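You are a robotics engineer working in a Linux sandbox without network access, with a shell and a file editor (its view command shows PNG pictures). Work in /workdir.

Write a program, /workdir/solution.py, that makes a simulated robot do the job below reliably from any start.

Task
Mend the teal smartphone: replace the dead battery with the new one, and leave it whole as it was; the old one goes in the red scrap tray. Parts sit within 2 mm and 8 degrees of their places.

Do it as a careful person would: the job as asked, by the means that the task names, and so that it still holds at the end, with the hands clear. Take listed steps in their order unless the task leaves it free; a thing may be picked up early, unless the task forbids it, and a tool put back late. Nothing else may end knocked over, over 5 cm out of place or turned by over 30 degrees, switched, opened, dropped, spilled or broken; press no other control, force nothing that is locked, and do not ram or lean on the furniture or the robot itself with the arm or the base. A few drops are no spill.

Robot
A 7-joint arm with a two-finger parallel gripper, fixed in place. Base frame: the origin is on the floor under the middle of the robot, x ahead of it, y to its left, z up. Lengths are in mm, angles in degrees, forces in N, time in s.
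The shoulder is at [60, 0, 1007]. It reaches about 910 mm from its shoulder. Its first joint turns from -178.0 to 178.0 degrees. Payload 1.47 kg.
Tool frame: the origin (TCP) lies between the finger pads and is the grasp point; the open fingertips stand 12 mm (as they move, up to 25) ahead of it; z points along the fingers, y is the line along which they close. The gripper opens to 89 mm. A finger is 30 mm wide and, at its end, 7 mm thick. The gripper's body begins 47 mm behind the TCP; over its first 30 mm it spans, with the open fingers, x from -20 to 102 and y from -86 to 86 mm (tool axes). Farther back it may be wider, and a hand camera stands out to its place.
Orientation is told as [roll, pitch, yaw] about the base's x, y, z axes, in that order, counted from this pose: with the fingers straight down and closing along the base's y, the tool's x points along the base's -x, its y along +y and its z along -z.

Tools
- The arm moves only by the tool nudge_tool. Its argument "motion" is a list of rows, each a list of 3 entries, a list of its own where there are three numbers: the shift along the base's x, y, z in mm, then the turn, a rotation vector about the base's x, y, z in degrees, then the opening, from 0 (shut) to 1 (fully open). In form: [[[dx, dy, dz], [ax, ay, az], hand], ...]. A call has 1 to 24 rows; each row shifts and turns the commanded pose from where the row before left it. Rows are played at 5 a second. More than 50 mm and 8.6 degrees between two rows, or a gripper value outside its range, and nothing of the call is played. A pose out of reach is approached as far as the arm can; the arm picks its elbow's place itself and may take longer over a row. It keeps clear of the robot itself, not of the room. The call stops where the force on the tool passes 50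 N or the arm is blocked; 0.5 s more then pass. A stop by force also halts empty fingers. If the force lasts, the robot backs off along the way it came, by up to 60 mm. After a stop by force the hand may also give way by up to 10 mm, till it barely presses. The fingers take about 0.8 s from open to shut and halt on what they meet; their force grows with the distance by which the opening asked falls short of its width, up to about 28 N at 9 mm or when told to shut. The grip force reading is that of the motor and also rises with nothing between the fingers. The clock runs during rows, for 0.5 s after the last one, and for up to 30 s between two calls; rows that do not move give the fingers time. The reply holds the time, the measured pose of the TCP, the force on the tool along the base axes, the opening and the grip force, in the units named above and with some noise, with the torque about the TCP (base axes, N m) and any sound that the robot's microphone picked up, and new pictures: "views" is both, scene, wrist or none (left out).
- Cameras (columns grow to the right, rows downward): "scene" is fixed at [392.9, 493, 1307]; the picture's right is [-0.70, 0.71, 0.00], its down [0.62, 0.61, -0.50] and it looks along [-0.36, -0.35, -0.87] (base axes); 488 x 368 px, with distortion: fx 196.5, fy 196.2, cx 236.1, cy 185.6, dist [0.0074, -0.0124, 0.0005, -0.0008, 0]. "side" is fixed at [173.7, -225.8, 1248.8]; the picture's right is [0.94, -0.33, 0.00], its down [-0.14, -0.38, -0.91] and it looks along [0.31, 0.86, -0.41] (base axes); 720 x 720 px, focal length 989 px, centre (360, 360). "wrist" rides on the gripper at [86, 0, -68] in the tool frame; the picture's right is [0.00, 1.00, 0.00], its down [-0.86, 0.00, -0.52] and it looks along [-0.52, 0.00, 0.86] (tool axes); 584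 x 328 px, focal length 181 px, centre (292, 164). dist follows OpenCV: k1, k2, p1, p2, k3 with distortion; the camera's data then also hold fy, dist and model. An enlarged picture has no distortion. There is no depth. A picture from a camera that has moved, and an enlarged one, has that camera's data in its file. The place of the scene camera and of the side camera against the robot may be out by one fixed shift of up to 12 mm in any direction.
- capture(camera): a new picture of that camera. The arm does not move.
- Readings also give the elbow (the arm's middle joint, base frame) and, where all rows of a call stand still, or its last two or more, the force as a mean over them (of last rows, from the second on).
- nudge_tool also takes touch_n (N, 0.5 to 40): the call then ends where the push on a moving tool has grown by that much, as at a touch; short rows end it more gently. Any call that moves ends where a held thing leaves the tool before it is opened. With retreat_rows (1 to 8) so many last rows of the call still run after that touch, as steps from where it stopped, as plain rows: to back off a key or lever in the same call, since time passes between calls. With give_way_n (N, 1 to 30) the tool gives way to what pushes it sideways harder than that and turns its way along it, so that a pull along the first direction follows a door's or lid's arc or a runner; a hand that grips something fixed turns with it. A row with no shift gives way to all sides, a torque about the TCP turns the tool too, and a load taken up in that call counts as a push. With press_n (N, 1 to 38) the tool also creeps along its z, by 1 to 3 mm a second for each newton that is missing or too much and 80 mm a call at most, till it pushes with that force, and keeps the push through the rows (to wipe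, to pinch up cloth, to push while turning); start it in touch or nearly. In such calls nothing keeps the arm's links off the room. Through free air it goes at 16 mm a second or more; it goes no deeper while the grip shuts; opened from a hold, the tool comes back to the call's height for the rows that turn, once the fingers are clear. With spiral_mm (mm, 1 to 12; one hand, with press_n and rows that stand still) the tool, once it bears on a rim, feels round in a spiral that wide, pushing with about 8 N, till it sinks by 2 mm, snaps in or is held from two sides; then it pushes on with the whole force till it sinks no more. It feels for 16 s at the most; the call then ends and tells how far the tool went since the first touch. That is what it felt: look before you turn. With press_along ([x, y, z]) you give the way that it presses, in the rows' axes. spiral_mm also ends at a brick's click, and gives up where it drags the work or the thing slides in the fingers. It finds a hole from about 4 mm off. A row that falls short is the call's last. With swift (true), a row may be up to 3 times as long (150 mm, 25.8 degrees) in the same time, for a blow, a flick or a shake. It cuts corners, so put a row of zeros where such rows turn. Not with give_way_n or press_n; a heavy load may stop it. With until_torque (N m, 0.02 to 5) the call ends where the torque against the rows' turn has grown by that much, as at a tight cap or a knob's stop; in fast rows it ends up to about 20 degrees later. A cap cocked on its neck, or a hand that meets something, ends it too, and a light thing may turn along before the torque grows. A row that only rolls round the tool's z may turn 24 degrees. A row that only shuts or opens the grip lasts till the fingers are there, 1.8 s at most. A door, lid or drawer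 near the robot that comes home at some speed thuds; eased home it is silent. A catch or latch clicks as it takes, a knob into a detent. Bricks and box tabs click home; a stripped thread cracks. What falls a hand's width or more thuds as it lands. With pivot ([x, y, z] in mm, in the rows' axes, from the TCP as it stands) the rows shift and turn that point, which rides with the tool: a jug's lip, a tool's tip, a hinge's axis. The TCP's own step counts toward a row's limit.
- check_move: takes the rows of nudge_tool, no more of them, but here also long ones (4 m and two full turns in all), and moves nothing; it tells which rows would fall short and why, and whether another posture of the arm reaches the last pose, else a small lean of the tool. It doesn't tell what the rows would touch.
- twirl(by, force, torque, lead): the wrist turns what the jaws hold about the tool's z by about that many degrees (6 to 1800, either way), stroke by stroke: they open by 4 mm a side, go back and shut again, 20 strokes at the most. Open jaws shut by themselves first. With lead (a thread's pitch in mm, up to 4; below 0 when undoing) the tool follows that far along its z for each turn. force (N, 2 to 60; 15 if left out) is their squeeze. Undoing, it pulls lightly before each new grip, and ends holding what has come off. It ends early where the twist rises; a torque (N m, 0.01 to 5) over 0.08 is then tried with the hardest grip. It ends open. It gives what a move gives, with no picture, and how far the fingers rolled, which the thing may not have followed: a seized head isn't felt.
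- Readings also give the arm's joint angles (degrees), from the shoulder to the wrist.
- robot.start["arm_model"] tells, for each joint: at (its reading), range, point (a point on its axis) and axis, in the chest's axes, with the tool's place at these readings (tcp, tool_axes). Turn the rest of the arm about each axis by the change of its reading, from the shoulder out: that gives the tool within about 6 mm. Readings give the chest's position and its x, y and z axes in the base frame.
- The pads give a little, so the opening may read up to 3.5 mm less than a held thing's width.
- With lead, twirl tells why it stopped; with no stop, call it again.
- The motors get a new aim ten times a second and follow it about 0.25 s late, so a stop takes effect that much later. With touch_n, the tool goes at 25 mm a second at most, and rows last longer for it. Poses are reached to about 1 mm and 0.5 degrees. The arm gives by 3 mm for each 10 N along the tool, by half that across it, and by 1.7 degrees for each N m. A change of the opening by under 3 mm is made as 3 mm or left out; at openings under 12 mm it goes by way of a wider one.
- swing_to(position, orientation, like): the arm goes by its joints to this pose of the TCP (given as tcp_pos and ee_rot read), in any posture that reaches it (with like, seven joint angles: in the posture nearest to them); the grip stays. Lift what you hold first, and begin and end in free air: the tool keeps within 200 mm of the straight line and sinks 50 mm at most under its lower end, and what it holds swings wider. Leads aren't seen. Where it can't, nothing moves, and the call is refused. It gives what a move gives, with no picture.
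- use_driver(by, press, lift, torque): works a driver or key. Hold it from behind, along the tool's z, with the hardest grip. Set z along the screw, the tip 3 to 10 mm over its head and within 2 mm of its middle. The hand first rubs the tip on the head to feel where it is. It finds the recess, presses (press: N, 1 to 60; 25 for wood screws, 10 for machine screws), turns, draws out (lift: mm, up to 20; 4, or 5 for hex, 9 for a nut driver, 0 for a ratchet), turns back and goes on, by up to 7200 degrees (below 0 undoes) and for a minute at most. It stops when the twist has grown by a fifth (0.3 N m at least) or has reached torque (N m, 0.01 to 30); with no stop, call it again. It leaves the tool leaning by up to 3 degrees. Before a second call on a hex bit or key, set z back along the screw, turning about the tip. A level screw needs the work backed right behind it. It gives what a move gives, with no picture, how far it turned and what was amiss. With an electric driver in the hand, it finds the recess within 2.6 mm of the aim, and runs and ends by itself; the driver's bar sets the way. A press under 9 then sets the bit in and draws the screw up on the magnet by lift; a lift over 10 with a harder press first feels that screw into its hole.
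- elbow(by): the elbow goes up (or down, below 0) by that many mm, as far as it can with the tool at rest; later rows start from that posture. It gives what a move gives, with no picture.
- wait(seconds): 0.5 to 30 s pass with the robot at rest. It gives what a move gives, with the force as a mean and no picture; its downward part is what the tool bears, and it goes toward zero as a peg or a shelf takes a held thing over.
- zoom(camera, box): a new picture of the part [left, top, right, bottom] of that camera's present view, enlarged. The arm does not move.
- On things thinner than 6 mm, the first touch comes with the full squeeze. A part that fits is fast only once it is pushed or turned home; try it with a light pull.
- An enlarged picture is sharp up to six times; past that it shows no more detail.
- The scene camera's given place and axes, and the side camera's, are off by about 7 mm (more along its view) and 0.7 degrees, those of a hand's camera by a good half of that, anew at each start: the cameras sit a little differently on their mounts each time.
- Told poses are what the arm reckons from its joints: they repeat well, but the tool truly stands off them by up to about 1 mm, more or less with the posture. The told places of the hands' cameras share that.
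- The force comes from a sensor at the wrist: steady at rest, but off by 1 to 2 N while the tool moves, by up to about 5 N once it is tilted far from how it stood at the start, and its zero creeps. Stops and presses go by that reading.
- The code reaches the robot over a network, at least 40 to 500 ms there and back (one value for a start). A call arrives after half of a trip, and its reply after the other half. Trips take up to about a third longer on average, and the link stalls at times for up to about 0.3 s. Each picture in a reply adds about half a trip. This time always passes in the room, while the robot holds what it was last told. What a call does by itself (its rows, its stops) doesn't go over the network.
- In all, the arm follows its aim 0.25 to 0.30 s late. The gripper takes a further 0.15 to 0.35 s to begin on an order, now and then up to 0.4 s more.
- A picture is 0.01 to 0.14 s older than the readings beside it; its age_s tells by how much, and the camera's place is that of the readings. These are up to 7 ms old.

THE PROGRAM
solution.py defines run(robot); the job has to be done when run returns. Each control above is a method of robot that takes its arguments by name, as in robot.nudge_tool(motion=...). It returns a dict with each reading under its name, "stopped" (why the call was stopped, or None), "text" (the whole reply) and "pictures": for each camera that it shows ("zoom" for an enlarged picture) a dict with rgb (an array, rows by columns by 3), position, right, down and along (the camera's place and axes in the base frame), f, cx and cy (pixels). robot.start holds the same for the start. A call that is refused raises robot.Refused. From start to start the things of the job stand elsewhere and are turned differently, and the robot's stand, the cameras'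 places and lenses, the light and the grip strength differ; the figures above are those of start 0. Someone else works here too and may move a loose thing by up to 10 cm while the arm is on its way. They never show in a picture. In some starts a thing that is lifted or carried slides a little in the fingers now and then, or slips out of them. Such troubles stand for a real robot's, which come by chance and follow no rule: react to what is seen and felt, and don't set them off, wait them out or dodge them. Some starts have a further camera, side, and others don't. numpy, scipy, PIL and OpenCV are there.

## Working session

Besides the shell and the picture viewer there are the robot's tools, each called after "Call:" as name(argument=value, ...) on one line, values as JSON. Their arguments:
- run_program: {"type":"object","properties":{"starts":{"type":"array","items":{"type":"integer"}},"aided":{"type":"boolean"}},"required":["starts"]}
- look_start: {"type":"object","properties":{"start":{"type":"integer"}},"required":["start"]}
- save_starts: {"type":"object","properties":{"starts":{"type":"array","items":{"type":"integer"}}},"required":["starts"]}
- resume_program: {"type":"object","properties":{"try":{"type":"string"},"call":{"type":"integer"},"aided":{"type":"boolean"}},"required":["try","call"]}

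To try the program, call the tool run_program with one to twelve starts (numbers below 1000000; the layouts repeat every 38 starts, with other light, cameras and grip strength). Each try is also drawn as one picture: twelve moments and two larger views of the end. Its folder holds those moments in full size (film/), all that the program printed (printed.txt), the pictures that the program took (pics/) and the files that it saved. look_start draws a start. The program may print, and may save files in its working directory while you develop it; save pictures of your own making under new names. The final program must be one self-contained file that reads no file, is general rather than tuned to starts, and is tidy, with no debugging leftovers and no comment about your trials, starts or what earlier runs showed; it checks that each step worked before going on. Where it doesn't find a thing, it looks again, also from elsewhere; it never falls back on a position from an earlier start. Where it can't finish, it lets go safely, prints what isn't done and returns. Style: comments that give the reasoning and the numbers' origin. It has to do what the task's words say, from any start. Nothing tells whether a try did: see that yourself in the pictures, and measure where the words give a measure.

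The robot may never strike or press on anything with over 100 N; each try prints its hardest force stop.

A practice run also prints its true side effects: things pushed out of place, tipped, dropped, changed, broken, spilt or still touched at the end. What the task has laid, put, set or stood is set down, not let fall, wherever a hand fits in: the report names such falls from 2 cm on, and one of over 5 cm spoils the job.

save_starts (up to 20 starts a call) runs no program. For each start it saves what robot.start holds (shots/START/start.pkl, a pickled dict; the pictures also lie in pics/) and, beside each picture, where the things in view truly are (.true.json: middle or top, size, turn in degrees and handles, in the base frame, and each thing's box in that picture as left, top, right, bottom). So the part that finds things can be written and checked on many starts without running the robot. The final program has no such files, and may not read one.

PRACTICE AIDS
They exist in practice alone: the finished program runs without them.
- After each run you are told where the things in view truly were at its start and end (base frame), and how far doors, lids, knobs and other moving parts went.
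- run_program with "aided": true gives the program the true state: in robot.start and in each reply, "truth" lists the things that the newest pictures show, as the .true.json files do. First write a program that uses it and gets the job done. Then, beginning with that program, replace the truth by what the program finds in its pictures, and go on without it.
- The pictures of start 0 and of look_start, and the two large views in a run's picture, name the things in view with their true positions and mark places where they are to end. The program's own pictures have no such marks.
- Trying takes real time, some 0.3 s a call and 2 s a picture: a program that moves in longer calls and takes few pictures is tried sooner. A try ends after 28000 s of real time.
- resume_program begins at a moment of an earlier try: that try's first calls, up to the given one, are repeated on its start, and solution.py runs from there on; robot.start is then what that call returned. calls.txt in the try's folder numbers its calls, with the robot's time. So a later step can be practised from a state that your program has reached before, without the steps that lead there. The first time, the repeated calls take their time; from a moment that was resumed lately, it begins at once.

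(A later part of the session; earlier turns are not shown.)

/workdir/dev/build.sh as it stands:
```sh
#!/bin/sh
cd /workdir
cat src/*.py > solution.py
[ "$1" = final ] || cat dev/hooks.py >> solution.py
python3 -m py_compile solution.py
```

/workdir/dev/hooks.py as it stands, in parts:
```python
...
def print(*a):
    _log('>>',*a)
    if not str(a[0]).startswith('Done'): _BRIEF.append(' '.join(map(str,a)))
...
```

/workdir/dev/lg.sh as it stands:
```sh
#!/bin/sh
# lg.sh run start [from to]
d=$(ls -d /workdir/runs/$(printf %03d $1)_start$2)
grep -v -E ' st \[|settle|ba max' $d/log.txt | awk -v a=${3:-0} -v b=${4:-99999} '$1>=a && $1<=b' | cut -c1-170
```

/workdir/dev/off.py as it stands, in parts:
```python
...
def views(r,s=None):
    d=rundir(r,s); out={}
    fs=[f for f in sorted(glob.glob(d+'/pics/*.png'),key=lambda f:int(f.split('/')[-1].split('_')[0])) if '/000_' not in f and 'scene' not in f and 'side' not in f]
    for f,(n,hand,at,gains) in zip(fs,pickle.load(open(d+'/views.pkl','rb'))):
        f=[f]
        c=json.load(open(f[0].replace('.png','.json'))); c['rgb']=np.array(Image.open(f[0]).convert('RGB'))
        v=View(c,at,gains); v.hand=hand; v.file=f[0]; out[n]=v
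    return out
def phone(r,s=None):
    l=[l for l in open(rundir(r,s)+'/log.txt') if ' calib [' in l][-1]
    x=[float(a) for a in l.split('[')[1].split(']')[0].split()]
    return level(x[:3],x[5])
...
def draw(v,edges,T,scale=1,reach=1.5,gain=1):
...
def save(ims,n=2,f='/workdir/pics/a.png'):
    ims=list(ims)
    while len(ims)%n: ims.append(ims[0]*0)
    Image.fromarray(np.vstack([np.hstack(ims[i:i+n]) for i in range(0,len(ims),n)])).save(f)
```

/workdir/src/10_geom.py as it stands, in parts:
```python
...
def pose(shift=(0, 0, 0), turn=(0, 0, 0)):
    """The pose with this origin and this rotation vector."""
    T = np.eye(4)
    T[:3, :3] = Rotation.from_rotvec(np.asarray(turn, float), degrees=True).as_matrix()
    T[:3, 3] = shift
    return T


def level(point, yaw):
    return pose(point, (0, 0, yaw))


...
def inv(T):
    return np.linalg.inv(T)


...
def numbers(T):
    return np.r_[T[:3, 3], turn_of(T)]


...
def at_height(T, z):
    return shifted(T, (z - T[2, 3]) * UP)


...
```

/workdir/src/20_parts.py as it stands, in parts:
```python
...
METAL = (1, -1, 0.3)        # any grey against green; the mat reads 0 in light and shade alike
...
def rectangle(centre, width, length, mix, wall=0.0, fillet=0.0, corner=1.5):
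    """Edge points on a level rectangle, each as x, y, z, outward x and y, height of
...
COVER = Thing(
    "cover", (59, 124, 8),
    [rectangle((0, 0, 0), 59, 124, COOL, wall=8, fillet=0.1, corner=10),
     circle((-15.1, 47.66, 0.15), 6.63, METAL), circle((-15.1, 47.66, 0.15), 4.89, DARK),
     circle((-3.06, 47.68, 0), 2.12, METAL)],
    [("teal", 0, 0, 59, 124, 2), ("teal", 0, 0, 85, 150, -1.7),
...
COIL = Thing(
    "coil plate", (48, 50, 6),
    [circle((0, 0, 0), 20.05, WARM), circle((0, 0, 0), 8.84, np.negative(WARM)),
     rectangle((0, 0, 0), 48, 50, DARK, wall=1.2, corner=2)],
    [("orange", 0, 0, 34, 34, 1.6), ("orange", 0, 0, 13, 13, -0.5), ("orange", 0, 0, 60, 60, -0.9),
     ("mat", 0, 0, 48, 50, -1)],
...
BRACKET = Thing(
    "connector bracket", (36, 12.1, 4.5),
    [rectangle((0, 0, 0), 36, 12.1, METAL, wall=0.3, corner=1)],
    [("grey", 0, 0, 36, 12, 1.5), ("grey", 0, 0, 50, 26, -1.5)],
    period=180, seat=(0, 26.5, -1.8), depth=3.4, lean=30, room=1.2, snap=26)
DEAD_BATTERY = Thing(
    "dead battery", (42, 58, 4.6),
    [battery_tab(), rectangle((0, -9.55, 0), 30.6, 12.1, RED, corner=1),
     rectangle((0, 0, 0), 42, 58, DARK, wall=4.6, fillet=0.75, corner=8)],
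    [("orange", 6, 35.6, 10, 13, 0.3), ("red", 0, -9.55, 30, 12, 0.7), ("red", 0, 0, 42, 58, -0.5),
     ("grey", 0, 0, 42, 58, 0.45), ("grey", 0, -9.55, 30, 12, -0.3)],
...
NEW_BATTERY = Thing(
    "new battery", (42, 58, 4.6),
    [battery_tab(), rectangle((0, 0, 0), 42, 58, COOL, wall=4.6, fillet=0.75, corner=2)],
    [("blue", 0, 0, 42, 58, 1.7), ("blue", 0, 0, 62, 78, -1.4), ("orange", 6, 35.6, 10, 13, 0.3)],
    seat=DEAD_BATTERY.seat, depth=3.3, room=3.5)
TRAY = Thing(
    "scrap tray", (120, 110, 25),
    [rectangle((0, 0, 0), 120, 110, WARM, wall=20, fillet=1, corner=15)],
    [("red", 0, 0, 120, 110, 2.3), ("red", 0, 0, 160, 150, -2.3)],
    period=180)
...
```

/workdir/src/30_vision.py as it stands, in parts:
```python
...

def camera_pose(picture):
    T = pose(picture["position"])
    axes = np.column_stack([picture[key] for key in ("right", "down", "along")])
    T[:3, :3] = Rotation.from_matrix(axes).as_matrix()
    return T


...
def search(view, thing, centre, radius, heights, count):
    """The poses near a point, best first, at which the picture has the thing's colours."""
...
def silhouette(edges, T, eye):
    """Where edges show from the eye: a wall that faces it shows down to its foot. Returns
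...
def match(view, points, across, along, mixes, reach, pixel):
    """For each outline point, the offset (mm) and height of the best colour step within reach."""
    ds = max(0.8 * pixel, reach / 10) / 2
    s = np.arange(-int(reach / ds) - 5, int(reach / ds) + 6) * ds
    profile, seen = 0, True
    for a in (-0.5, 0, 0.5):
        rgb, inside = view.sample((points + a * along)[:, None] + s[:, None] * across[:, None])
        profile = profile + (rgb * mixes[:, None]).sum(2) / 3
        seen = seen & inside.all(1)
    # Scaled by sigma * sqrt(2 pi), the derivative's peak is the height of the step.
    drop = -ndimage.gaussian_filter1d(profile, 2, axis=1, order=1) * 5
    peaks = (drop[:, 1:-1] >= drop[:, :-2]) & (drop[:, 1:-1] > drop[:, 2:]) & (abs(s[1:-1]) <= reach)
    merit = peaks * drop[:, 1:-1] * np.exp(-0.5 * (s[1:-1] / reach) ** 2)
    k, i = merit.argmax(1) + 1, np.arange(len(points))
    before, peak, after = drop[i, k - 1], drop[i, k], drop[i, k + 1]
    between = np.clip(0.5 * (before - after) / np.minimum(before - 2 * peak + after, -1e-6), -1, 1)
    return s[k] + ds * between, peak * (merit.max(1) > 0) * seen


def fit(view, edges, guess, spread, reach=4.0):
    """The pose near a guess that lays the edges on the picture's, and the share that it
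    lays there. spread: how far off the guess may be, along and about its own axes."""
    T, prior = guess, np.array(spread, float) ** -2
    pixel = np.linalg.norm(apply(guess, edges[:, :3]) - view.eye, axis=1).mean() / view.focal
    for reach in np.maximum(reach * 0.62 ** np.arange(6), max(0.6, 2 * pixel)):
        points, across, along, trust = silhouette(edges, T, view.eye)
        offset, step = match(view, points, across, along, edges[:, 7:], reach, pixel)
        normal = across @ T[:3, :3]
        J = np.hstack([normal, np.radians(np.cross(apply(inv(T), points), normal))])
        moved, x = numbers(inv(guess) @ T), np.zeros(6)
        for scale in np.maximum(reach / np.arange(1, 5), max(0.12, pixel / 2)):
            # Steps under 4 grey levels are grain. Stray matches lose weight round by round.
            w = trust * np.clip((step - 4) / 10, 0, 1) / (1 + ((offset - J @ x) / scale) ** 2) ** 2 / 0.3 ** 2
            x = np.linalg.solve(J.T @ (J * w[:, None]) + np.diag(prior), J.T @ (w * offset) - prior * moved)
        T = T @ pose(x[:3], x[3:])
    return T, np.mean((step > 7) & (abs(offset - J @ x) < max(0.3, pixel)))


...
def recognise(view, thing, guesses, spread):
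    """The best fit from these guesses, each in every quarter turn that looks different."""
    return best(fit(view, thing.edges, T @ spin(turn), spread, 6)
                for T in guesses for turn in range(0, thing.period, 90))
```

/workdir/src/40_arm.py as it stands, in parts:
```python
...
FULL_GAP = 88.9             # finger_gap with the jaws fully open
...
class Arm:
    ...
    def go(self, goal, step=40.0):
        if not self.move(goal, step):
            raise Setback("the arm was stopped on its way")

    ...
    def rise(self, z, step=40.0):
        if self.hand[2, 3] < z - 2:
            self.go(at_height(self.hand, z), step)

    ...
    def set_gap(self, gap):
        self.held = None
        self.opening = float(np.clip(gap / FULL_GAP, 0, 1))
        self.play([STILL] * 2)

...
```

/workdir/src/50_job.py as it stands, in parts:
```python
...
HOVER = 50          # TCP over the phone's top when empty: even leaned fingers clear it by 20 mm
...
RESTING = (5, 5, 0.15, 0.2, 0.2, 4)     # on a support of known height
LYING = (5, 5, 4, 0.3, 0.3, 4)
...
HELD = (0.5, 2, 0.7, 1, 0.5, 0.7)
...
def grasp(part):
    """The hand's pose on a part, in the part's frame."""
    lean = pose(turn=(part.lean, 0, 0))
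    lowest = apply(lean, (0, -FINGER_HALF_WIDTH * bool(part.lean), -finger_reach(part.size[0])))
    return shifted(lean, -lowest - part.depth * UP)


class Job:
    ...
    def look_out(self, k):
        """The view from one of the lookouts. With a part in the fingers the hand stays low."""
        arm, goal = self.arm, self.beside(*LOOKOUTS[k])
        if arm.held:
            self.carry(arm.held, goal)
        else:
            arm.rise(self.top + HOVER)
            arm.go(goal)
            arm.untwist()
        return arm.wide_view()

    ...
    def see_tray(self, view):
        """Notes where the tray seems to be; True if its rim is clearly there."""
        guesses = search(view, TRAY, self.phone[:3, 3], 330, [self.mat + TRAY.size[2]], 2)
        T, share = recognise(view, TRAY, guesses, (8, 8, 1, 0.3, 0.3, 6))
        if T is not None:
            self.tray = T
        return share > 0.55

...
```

```bash
cd /workdir; ls -d runs/* | tail -2; dev/lg.sh 25 10 | grep -v push
```

```text
runs/024_start6
runs/025_start10
     1 #3   spot [390.92 614.82 778.17   0.     0.    44.46] (0.51, 0.82, 12, 0.02)
     8 #6   gains [0.82 0.86 0.83]
     8 #6   >> Done: find the phone
    30 #22  touch 0.17 F [-0.42 -0.29  1.12]
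    30 #22  calib [387.14 616.18 778.34   0.     0.    45.13] cam [ 1.27 -3.98 -1.57 -0.07  0.03 -0.01] (0.94, 1.0, 45, 0.95)
    30 #22  >> Done: calibrate the hand camera
    36 #29  spot for cover [ -30. -144.  -31.    0.    0.  -90.]
    39 #31  sight cover [ 0.19 -0.2   0.11  0.02  0.    0.06] [0.87, 0.87]
    55 #45  heard pop
    55 #45  picked cover [ 0.3  -0.23 -0.31 -0.18 -0.1  -0.11] 58.9
    59 #48  grip cover [-0.15 -0.2  -0.5  -0.37 -0.05 -0.29] [0.89] 58.9
    66 #53  released cover [ -30.45 -144.63  -31.     -0.     -0.    -90.02]
    69 #56  sight cover [ -30.23 -145.53  -30.96   -0.09    0.04  -89.99] [1.0, 1.0]
    69 #56  >> Done: take off the cover
    72 #58  spot for coil plate [-220.  -32.  -33.    0.    0.  -15.]
    74 #60  sight coil plate [  0.14 -12.18  -1.92   0.06  -0.02   0.01] (0.75, 0.75, 17, 0.38)
    94 #78  picked coil plate [ 0.14 -0.55 -0.37  0.06 -0.12 -0.06] 48.0
    97 #81  grip coil plate [-0.01 -1.21 -0.44  0.02 -0.11 -0.21] [0.98] 48.0
   105 #86  released coil plate [-218.97  -31.96  -33.      0.      0.    -15.23]
   107 #89  sight coil plate [-218.64  -31.49  -33.03    0.04   -0.01  -15.25] [0.93, 0.93]
   107 #89  >> Done: take out the coil plate
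   109 #91  spot for connector bracket [-72.  -72.  -34.5   0.    0.  -90. ]
   112 #93  sight connector bracket [-0.23 26.63 -1.81  0.01  0.   -0.11] [0.92, 0.92]
   124 #103 heard pop
   124 #103 picked connector bracket [-0.14 -0.06  0.3   0.01 -0.17 -0.28] 36.0
   128 #106 grip connector bracket [-0.14 -0.06  0.3   0.01 -0.17 -0.28] (0.34, 0.37, 31, 0.0) 36.0
   137 #111 released connector bracket [-71.63 -72.35 -34.5   -0.    -0.   -90.21]
   139 #114 sight connector bracket [-71.71 -72.45 -34.51   0.01  -0.01 -90.31] [1.0, 1.0]
   139 #114 >> Done: take out the connector bracket
   144 #117 tray True [-123.94   55.64  -13.42    0.06   -0.06  -15.51] (0.81, 0.81, 4, 0.51)
   146 #119 sight dead battery [  0.01 -13.05  -3.54  -0.03   0.01  -0.07] (0.74, 0.82, 14, 0.3)
   160 #130 picked dead battery [ 0.12 -0.29  0.07 -0.03  0.01 -0.14] 41.9
   165 #133 tray True [-134.72   57.91  -23.99    0.13    0.02   74.41] (0.63, 0.83, 4, 0.32)
   166 #135 tray True [-128.87   56.21  -13.66    0.03    0.1   -15.48] (0.63, 0.63, 4, 0.38)
   167 #137 grip dead battery [ 0.02 -0.43 -0.1  -0.04  0.02 -0.09] (0.78, 0.79, 31, 0.26) 41.9
   176 #142 released dead battery [-135.4    57.92  -30.06   -0.     -0.   -105.42]
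   178 #145 sight dead battery [-134.9    57.17  -30.12    0.03   -0.06 -105.44] [0.96, 0.96]
   178 #145 >> Done: put the dead battery in the scrap tray
   187 #151 sight new battery [-148.3   -98.54  -22.82   -0.16   -0.02  -11.1 ] (0.05, 0.96, 25, 0.96)
   197 #158 picked new battery [ 0.25  0.22 -0.3  -0.16  0.17 -0.27] 41.9
   201 #161 board [-0.16  0.16 -0.19 -0.01 -0.01  0.06] [0.97]
   201 #162 grip new battery [ 0.12  0.21  0.14 -0.33  0.2  -0.15] (0.72, 0.72, 31, 0.27) 41.9
   225 #183 released new battery [ -0.41 -12.87  -3.6    0.     0.     0.02]
   227 #186 sight new battery [ -0.2  -12.43  -3.6   -0.05  -0.01  -0.  ] [0.86, 0.86]
   227 #187 board [ 0.04  0.46 -0.16 -0.01 -0.01  0.07] [0.97]
   236 #193 touch 0.35 F [-0.62 -0.07  1.27]
   236 #193 >> Done: fit the new battery
   241 #196 sight connector bracket [-71.68 -72.63 -34.53   0.01  -0.01 -90.35] (0.63, 0.63, 18, 0.18)
   253 #204 picked connector bracket [ 0.22  0.02  0.09 -0.09 -0.17 -0.02] 36.0
   257 #207 board [-0.12  0.22 -0.11 -0.01  0.    0.  ] [0.78]
   257 #208 grip connector bracket [ 0.05 -0.47 -0.21  0.2  -0.16 -0.05] (0.79, 0.79, 31, 0.03) 36.0
   272 #220 heard snap
   279 #226 released connector bracket [-0.18 26.62 -1.8   0.    0.   -0.08]
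   281 #229 sight connector bracket [-0.18 26.6  -1.82  0.01 -0.   -0.05] [0.92, 0.92]
   281 #230 board [-0.11  0.18 -0.15 -0.01 -0.    0.03] [0.98]
   291 #236 touch -0.45 F [0.39 0.   0.78]
   291 #236 >> Done: refit the connector bracket
   294 #239 sight coil plate [-218.74  -31.46  -33.06    0.09   -0.03  -15.19] [0.89, 0.89]
   304 #245 picked coil plate [ 0.19  0.38 -0.1  -0.11 -0.12 -0.06] 48.0
   307 #247 STOP stopped in row 6: the held thing left the tool; the commanded pose is now the measured one
   307 #247 >> Setback (refit the coil plate): it slipped out of the fingers
   311 #252 sight coil plate [-104.04  -41.18  -33.02   -0.      0.    -15.52] (0.02, 0.84, 20, 0.84)
   324 #261 picked coil plate [-0.35 -0.74 -0.07 -0.1  -0.1  -0.19] 48.0
   326 #264 board [-0.32  0.87 -0.44 -0.03 -0.    0.08] [0.96]
   326 #265 grip coil plate [-0.01 -1.29 -0.02 -0.37 -0.22 -0.06] (0.76, 0.76, 31, 0.15) 48.0
   346 #280 released coil plate [  0.08 -12.15  -1.9    0.     0.     0.21]
   348 #283 sight coil plate [ -0.51 -12.8   -1.97   0.07   0.     0.21] [0.86, 0.86]
   348 #284 board [ 0.11  0.28 -0.19 -0.01 -0.    0.1 ] [0.97]
   357 #290 touch -0.32 F [-0.09 -0.07  0.56]
   357 #290 >> Done: refit the coil plate
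   361 #293 sight cover [ -30.47 -145.38  -31.01   -0.08   -0.02  -89.97] [0.92, 0.92]
   380 #308 picked cover [ 0.09  0.09  0.17  0.06 -0.27 -0.04] 58.9
   384 #311 board [-0.12  0.22 -0.16 -0.01 -0.01  0.07] [0.94]
   385 #313 grip cover [ 0.03  0.14  0.65 -0.04 -0.41 -0.04] [0.96] 58.9
   402 #326 heard snap
   411 #334 released cover [-0.17 -0.17  0.    0.    0.    0.13]
   413 #337 sight cover [-0.12  0.02  0.01 -0.08 -0.02  0.07] [0.93, 0.93]
   422 #343 touch -0.4 F [-0.49  0.14  1.1 ]
   422 #343 >> Done: refit the cover
   424 #344 >> Done: stand clear
```

View /workdir/runs/025_start10/film.png

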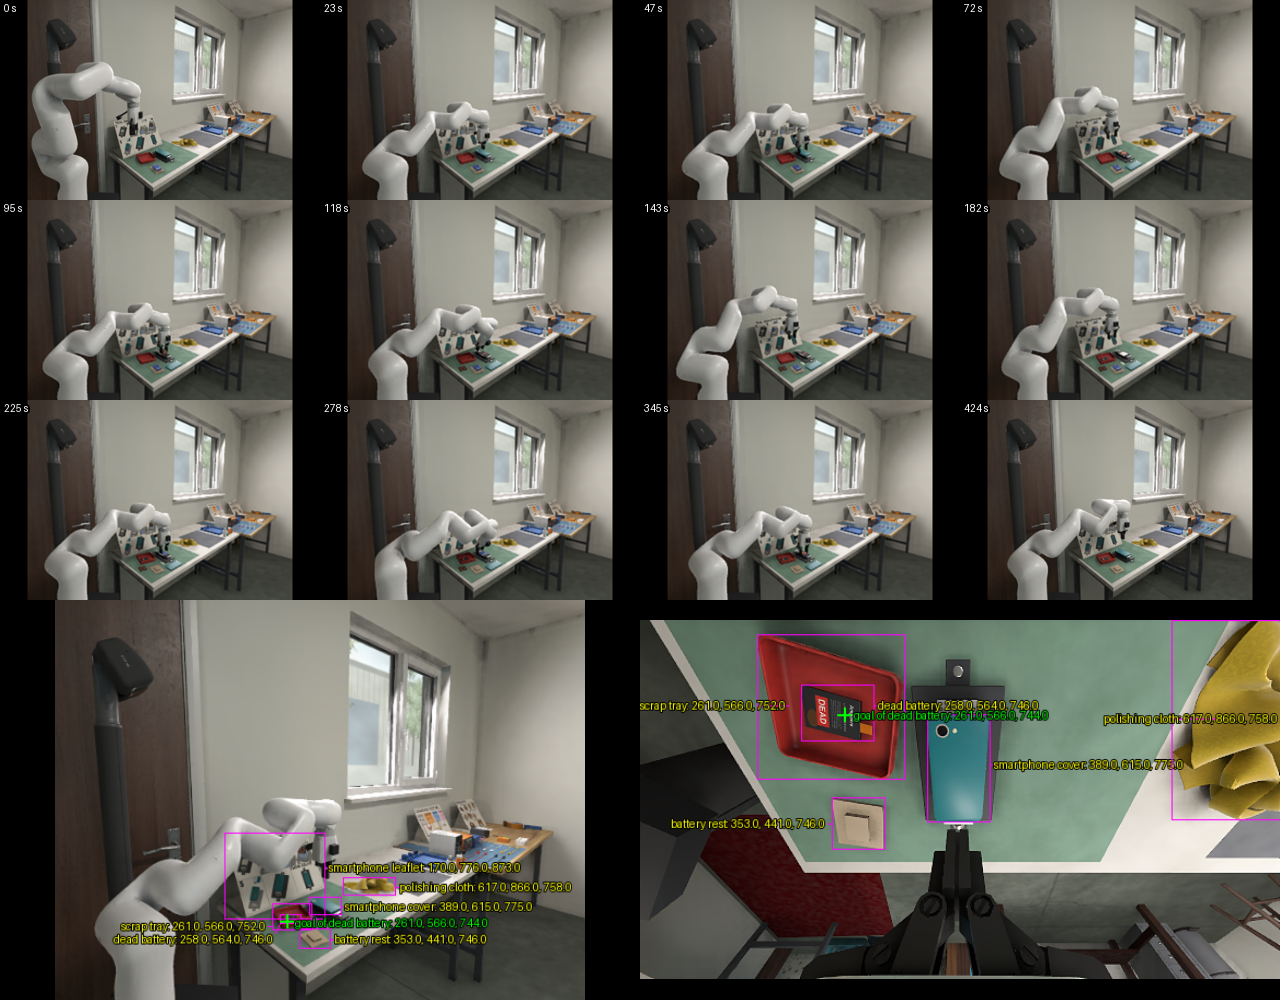

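```bash
cd /workdir && cat > /tmp/u.py <<'EOF'
exec(open('/workdir/dev/off.py').read())
V=views(25); P=phone(25)
ims=[]
for n in (106,196,208):
    ims.append(np.clip(V[n].rgb,0,255).astype(np.uint8))
V1=views(24,1)
ims.append(np.clip(V1[123].rgb,0,255).astype(np.uint8))
T=P@level((-125.2,55.9,-14),-15.3)
for n in (117,133): ims.append(draw(V[n],TRAY.edges,T,1,5)[0])
save(ims)
EOF
python3 /tmp/u.py
```

```text
(no output)
```

View /workdir/pics/a.png

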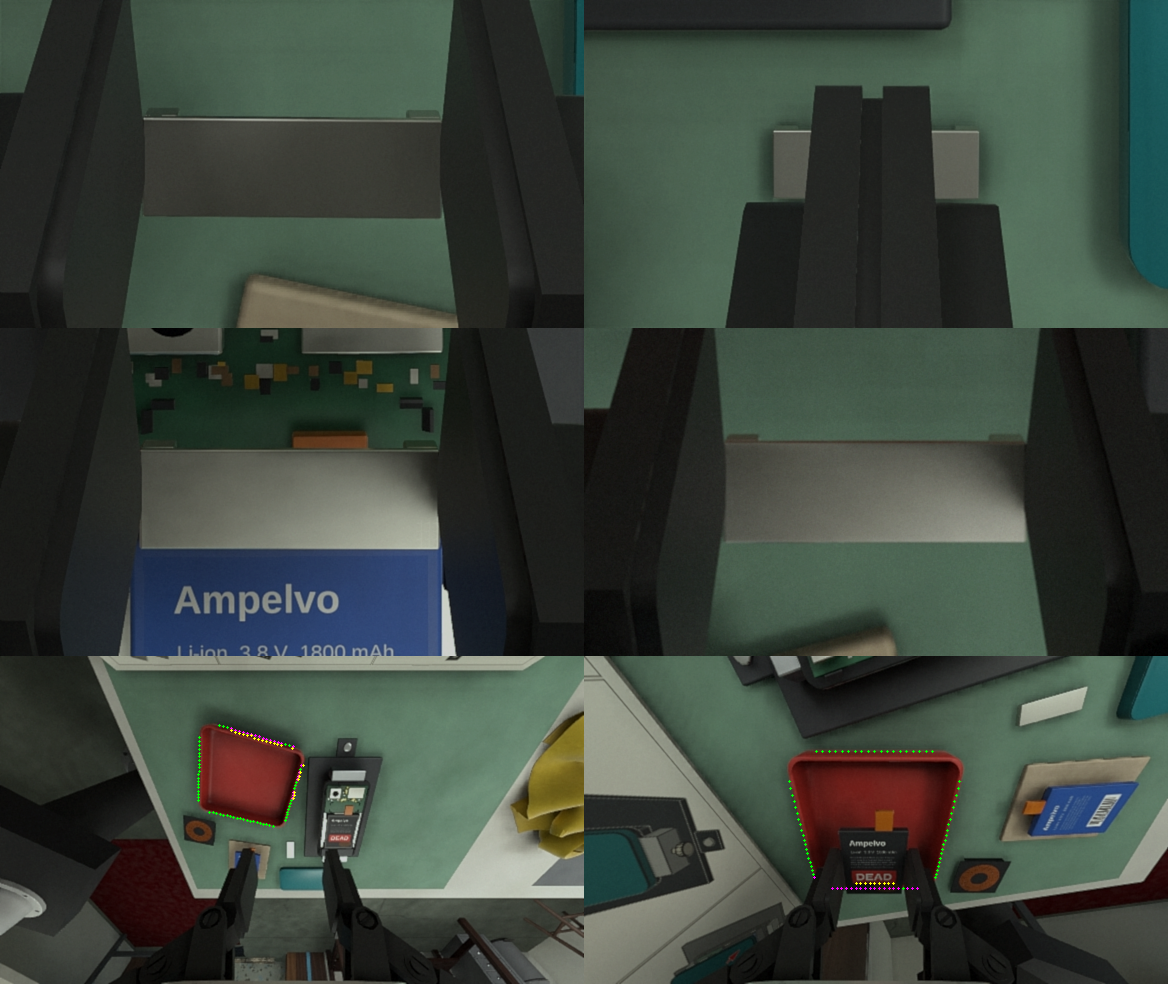

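```bash
cd /workdir && cat >> dev/off.py <<'EOF'
def sides(v,T,e,reach):
    p,m,al,_=silhouette(e,T,v.eye); px=np.linalg.norm(p-v.eye,axis=1).mean()/v.focal
    off,st=match(v,p,m,al,e[:,7:],reach,px); out=(e[:,3:5]@T[:3,:2].T); off=off/(m*out).sum(1)
    r=[]
    for n in ((-1,0),(1,0),(0,1),(0,-1)):
        k=(e[:,3]==n[0])&(e[:,4]==n[1])
        if k.any(): r.append(f'{np.median((e[k,:2]@np.abs(n))+off[k]*sum(n)):6.2f}({np.median(st[k]):3.0f})')
    return ' '.join(r)
def events(kind,part,runs):
    """(run, start, call, numbers) of the log lines of that kind."""
    for r in runs:
        for d in sorted(glob.glob(f'/workdir/runs/{r:03d}_start*')):
            s=int(d.split('start')[-1])
            for l in open(d+'/log.txt'):
                if f' {kind} {part} [' in l:
                    yield r,s,int(l.split('#')[1].split()[0]),np.array(l.split('[')[1].split(']')[0].split(),float)
_V={}
def view(r,s,n):
    if (r,s) not in _V: _V.clear(); _V[r,s]=views(r,s)
    return _V[r,s][n]
EOF
cat > /tmp/u.py <<'EOF'
exec(open('/workdir/dev/off.py').read())
for r,s,n,x in events('grip','connector bracket',(22,23,24,25)):
    v=view(r,s,n); T=v.hand@inv(grasp(BRACKET))@pose(x[:3],x[3:])
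    a=sides(v,T,rectangle((0,0,0),36,12.1,METAL,corner=1),1.2).split(')')
    b=sides(v,T,rectangle((0,0,0),36,12.1,(.4,.4,.2),corner=1),1.2).split(')')
    print(r,s,n,x[:3],'METAL',')'.join(a),' BRIGHT',')'.join(b), 'len %.2f'%(float(a[2].split('(')[0])-float(a[3].split('(')[0])))
for r,s,n,x in events('sight','connector bracket',(22,23,24,25)):
    v=view(r,s,n); T=phone(r,s)@pose(x[:3],x[3:])
    a=sides(v,T,rectangle((0,0,0),36,12.1,METAL,corner=1),1.2).split(')')
    print(r,s,n,x[:3].round(),'METAL',')'.join(a), 'w %.2f'%(float(a[1].split('(')[0])-float(a[0].split('(')[0])), 'len %.2f'%(float(a[2].split('(')[0])-float(a[3].split('(')[0])))
EOF
python3 /tmp/u.py
```

```text
22 8 107 [0.32 0.25 0.18] METAL -17.82( 11)  17.72(  8)   6.00( 18)  -5.95( 32)  BRIGHT -17.80( 33)  17.72( 27)   5.96( 32)  -5.96( 53) len 11.95
23 0 106 [ 0.17 -0.33  0.57] METAL -17.76( 10)  17.68(  6)   5.93( 12)  -6.02( 30)  BRIGHT -17.76( 32)  17.65( 25)   5.88( 14)  -6.02( 60) len 11.95
23 0 195 [0.38 0.66 0.06] METAL -17.84( 11)  17.31(  7)   5.93( 20)  -6.02( 29)  BRIGHT -17.84( 41)  17.31( 25)   5.87( 51)  -6.02(105) len 11.95
24 1 123 [0.37 0.12 0.2 ] METAL -17.77(  6)  17.72(  4)   6.13( 11)  -6.05( 21)  BRIGHT -17.80( 21)  17.69( 13)   5.79( 14)  -6.02( 30) len 12.18
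24 1 235 [ 0.16 -0.28 -0.34] METAL -17.50(  7)  17.84( 11)   6.11( 17)  -6.04( 17)  BRIGHT -17.53( 26)  17.82( 38)   5.99( 31)  -6.04( 62) len 12.15
24 2 116 [-0.59  0.02 -0.71] METAL -17.18(  4)  18.27(  4)   6.13( 17)  -5.90( 10)  BRIGHT -17.18( 14)  18.28( 20)   6.12( 33)  -5.71(  3) len 12.03
24 2 220 [-0.26 -0.87  0.07] METAL -17.61(  5)  17.92( 17)   5.92( 16)  -6.00( 24)  BRIGHT -17.55( 15)  17.92( 64)   5.87( 31)  -6.01( 89) len 11.92
24 3 103 [-0.48 -0.59 -1.2 ] METAL -17.78(  8)  17.79(  7)   6.07( 11)  -6.03( 31)  BRIGHT -17.77( 29)  17.74( 27)   6.01(  6)  -6.01( 84) len 12.10
24 5 98 [ 0.19  0.18 -0.13] METAL -17.93( 14)  17.53(  6)   5.94( 20)  -5.92( 42)  BRIGHT -17.93( 49)  17.50( 23)   5.91( 27)  -5.90( 76) len 11.86
24 6 98 [ 0.21 -0.16 -0.53] METAL -17.81( 16)  17.77(  6)   5.98( 20)  -5.91( 34)  BRIGHT -17.81( 52)  17.74( 20)   5.98( 28)  -5.89( 58) len 11.89
24 6 200 [-0.05 -0.42 -0.32] METAL -17.53( 10)  18.00( 14)   6.05( 22)  -5.96( 34)  BRIGHT -17.52( 36)  18.00( 51)   5.97( 49)  -5.97(119) len 12.01
25 10 106 [-0.14 -0.06  0.3 ] METAL -17.60(  5)  17.85(  5)   6.16( 21)  -5.72(  7)  BRIGHT -17.63( 17)  17.87( 16)   6.14( 53)  -5.43(  1) len 11.88
25 10 208 [ 0.05 -0.47 -0.21] METAL -17.89(  9)  17.81(  5)   6.06( 12)  -6.02( 18)  BRIGHT -17.89( 31)  17.81( 21)   6.04( 26)  -6.02( 68) len 12.08
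22 8 92 [ 0. 27. -2.] METAL -18.00( 22)  17.97( 34)   6.05( 34)  -5.90( 45) w 35.97 len 11.95
22 8 115 [-90. -83. -35.] METAL -17.88( 25)  17.89( 30)   6.00( 28)  -5.96( 40) w 35.77 len 11.96
23 0 92 [ 0. 26. -2.] METAL -17.92( 20)  17.92( 30)   6.07( 23)  -5.89( 29) w 35.84 len 11.96
23 0 114 [-152. -148.  -35.] METAL -17.77( 23)  17.88( 31)   5.98( 23)  -5.92( 29) w 35.65 len 11.90
23 0 185 [-152. -148.  -35.] METAL -17.84( 25)  17.88( 32)   5.97( 24)  -5.88( 34) w 35.72 len 11.85
23 0 217 [ 0. 27. -2.] METAL -17.96( 22)  17.94( 33)   6.07( 26)  -5.90( 36) w 35.90 len 11.97
24 1 110 [-0. 27. -2.] METAL -18.01( 16)  18.01( 22)   6.08( 17)  -5.96( 20) w 36.02 len 12.04
24 1 131 [-90. -24. -35.] METAL -17.89( 18)  17.90( 19)   6.05( 20)  -5.99( 24) w 35.79 len 12.04
24 1 214 [-90. -24. -35.] METAL -17.91( 18)  17.91( 21)   6.07( 19)  -6.01( 24) w 35.82 len 12.08
24 1 258 [-0. 27. -2.] METAL -17.97( 15)  18.00( 21)   6.09( 19)  -6.00( 20) w 35.97 len 12.09
24 2 99 [-1. 27. -2.] METAL -17.95( 19)  17.96( 31)   6.05( 27)  -5.86( 34) w 35.91 len 11.91
24 2 124 [-74. -37. -35.] METAL -17.94( 19)  17.93( 21)   5.95( 17)  -5.83( 16) w 35.87 len 11.78
24 2 208 [-74. -36. -35.] METAL -17.96( 18)  17.95( 23)   5.94( 22)  -5.83( 16) w 35.91 len 11.77
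24 2 245 [-0. 27. -2.] METAL -18.02( 23)  18.02( 34)   6.04( 29)  -5.91( 45) w 36.04 len 11.95
24 3 92 [-1. 27. -2.] METAL -18.00( 18)  17.99( 26)   6.09( 25)  -5.95( 24) w 35.99 len 12.04
24 3 111 [-90. -28. -35.] METAL -17.93( 19)  17.94( 22)   6.06( 19)  -6.00( 24) w 35.87 len 12.06
24 5 87 [-0. 27. -2.] METAL -17.91( 23)  17.91( 38)   5.97( 30)  -5.94( 39) w 35.82 len 11.91
24 5 106 [ -52. -112.  -35.] METAL -17.74( 31)  17.88( 45)   5.94( 29)  -5.91( 49) w 35.62 len 11.85
24 6 89 [-0. 27. -2.] METAL -17.89( 22)  17.91( 36)   6.07( 31)  -5.80( 37) w 35.80 len 11.87
24 6 106 [ -50. -112.  -35.] METAL -17.86( 29)  17.80( 35)   5.95( 31)  -5.89( 40) w 35.66 len 11.84
24 6 183 [ -50. -112.  -35.] METAL -17.86( 31)  17.78( 40)   5.98( 34)  -5.87( 47) w 35.64 len 11.85
24 6 219 [ 0. 26. -2.] METAL -17.97( 20)  17.95( 39)   6.03( 34)  -5.89( 38) w 35.92 len 11.92
25 10 93 [-0. 27. -2.] METAL -18.02( 16)  18.00( 28)   6.07( 24)  -5.93( 23) w 36.02 len 12.00
25 10 114 [-72. -72. -35.] METAL -17.96( 13)  17.97( 18)   6.03( 24)  -5.90( 14) w 35.93 len 11.93
25 10 196 [-72. -73. -35.] METAL -17.97( 14)  17.96( 15)   6.06(  2)  -5.93(  1) w 35.93 len 11.99
25 10 229 [-0. 27. -2.] METAL -17.98( 17)  17.98( 29)   6.08( 24)  -5.88( 27) w 35.96 len 11.96
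```

```bash
cd /workdir && python3 - <<'EOF'
def sub(f,a,b,n=1):
    s=open(f).read(); assert s.count(a)==n,(f,a,s.count(a)); open(f,'w').write(s.replace(a,b))
v='src/30_vision.py'
sub(v,"ds = max(0.8 * pixel, reach / 10) / 2","ds = max(0.8 * pixel, reach / 10, BLUR) / 2")
sub(v,"def camera_pose(picture):","BLUR = 0.22     # no edge is sharper than this: the parts' own are rounded\n\n\ndef camera_pose(picture):")
sub(v,"""            w = trust * np.clip((step - 4) / 10, 0, 1) / (1 + ((offset - J @ x) / scale) ** 2) ** 2 / 0.3 ** 2
""","""            w = trust * np.clip((step - 4) / 10, 0, 1) / (1 + ((offset - J @ x) / scale) ** 2) ** 2
            w /= doubt ** 2
""")
sub(v,"    for reach in np.maximum","    doubt = max(0.3, pixel)         # of one edge point\n    for reach in np.maximum")
sub(v,"(abs(offset - J @ x) < max(0.3, pixel)))","(abs(offset - J @ x) < doubt))")
sub('src/20_parts.py',"rectangle((0, 0, 0), 36, 12.1, METAL, wall=0.3, corner=1)","rectangle((0, 0, 0), 35.7, 11.95, METAL, corner=1)")
sub('src/20_parts.py',"(36, 12.1, 4.5)","(36, 12, 4.5)")
sub('src/20_parts.py',"WARM, wall=20, fillet=1","WARM, wall=14, fillet=1")
j='src/50_job.py'
sub(j,"(8, 8, 1, 0.3, 0.3, 6)","RESTING")
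sub(j,"""        arm.rise(self.top + HOVER)
        arm.go(at_height(hand""","""        arm.rise(self.top + HOVER)
        if arm.gap < FULL_GAP - 3:          # the fingers would be in the picture
            arm.set_gap(FULL_GAP)
        arm.go(at_height(hand""")
EOF
cat > /tmp/u.py <<'EOF'
exec(open('/workdir/dev/off.py').read())
import collections
R=collections.defaultdict(list)
for r in (22,23,24,25):
  for d in sorted(glob.glob(f'/workdir/runs/{r:03d}_start*')):
    s=int(d.split('start')[-1])
    for part in (COVER,COIL,BRACKET,DEAD_BATTERY,NEW_BATTERY):
      for kind in ('grip','sight'):
        for r_,s_,n,x in events(kind,part.name,(r,)):
            if s_!=s: continue
            v=view(r,s,n); T=(v.hand@inv(grasp(part)) if kind=='grip' else phone(r,s))@pose(x[:3],x[3:])
            row=[]
            for BLUR in (0,.22,.35):
                row.append(fit(v,part.edges,T,HELD if kind=='grip' else RESTING,1.5)[1])
            for BLUR in (0,.22,.35):
                row.append(fit(v,part.edges,T@level((9,-7,0),40),LYING,6)[1])
            R[part.name,kind,bool(kind=='sight' and x[2]>-10)].append(row)
for k,a in sorted(R.items()):
    a=np.array(a); print(k,len(a),'min',a.min(0)[:3],'med',np.median(a,0)[:3],'false max',a.max(0)[3:])
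BLUR=.22
V=views(25); P=phone(25)
for n in (117,133,135):
    G=search(V[n],TRAY,P[:3,3],330,[P[2,3]-14],2); T,q=recognise(V[n],TRAY,G,RESTING); print(numbers(inv(P)@G[0]),numbers(inv(P)@T),q)
EOF
python3 /tmp/u.py
```

```text
('coil plate', 'grip', False) 13 min [0.67 0.67 0.67] med [0.85 0.85 0.81] false max [0.2  0.19 0.21]
('coil plate', 'sight', False) 15 min [0.78 0.76 0.74] med [0.9  0.88 0.87] false max [0.18 0.18 0.18]
('coil plate', 'sight', True) 13 min [0.61 0.58 0.57] med [0.72 0.69 0.62] false max [0.21 0.23 0.17]
('connector bracket', 'grip', False) 13 min [0.37 0.63 0.61] med [0.79 0.84 0.82] false max [0.13 0.16 0.16]
('connector bracket', 'sight', False) 13 min [0.63 0.63 0.63] med [1. 1. 1.] false max [1. 1. 1.]
('connector bracket', 'sight', True) 13 min [0.89 0.89 0.89] med [0.95 0.92 0.92] false max [0.18 0.18 0.21]
('cover', 'grip', False) 13 min [0.89 0.89 0.89] med [0.96 0.96 0.96] false max [0.1 0.1 0.1]
('cover', 'sight', False) 13 min [0.9 0.9 0.9] med [0.93 0.93 0.92] false max [0.06 0.06 0.06]
('cover', 'sight', True) 13 min [0.87 0.87 0.89] med [0.92 0.92 0.92] false max [0.08 0.08 0.09]
('dead battery', 'grip', False) 5 min [0.78 0.77 0.77] med [0.79 0.78 0.78] false max [0.12 0.09 0.09]
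('dead battery', 'sight', False) 5 min [0.76 0.76 0.75] med [0.93 0.93 0.86] false max [0.06 0.07 0.07]
('dead battery', 'sight', True) 8 min [0.75 0.75 0.75] med [0.81 0.8  0.8 ] false max [0.13 0.12 0.14]
('new battery', 'grip', False) 5 min [0.69 0.72 0.72] med [0.71 0.72 0.72] false max [0.1  0.12 0.15]
('new battery', 'sight', False) 5 min [0.96 0.96 0.96] med [0.96 0.96 0.96] false max [0.08 0.08 0.08]
('new battery', 'sight', True) 5 min [0.83 0.86 0.87] med [0.88 0.9  0.88] false max [0.09 0.09 0.1 ]
[-124.32   56.85  -14.      0.      0.    -15.13] [-124.08   55.35  -13.99    0.      0.01  -15.52] 0.9871794871794872
[-121.5    54.02  -14.      0.      0.    -15.13] [-118.4    53.37  -14.      0.      0.    -15.57] 0.6282051282051282
[-121.5    54.02  -14.      0.      0.    -15.13] [-129.22   56.31  -13.94    0.01    0.02  -15.47] 0.6282051282051282
```

```bash
cd /workdir && dev/build.sh
```

```text
(no output)
```

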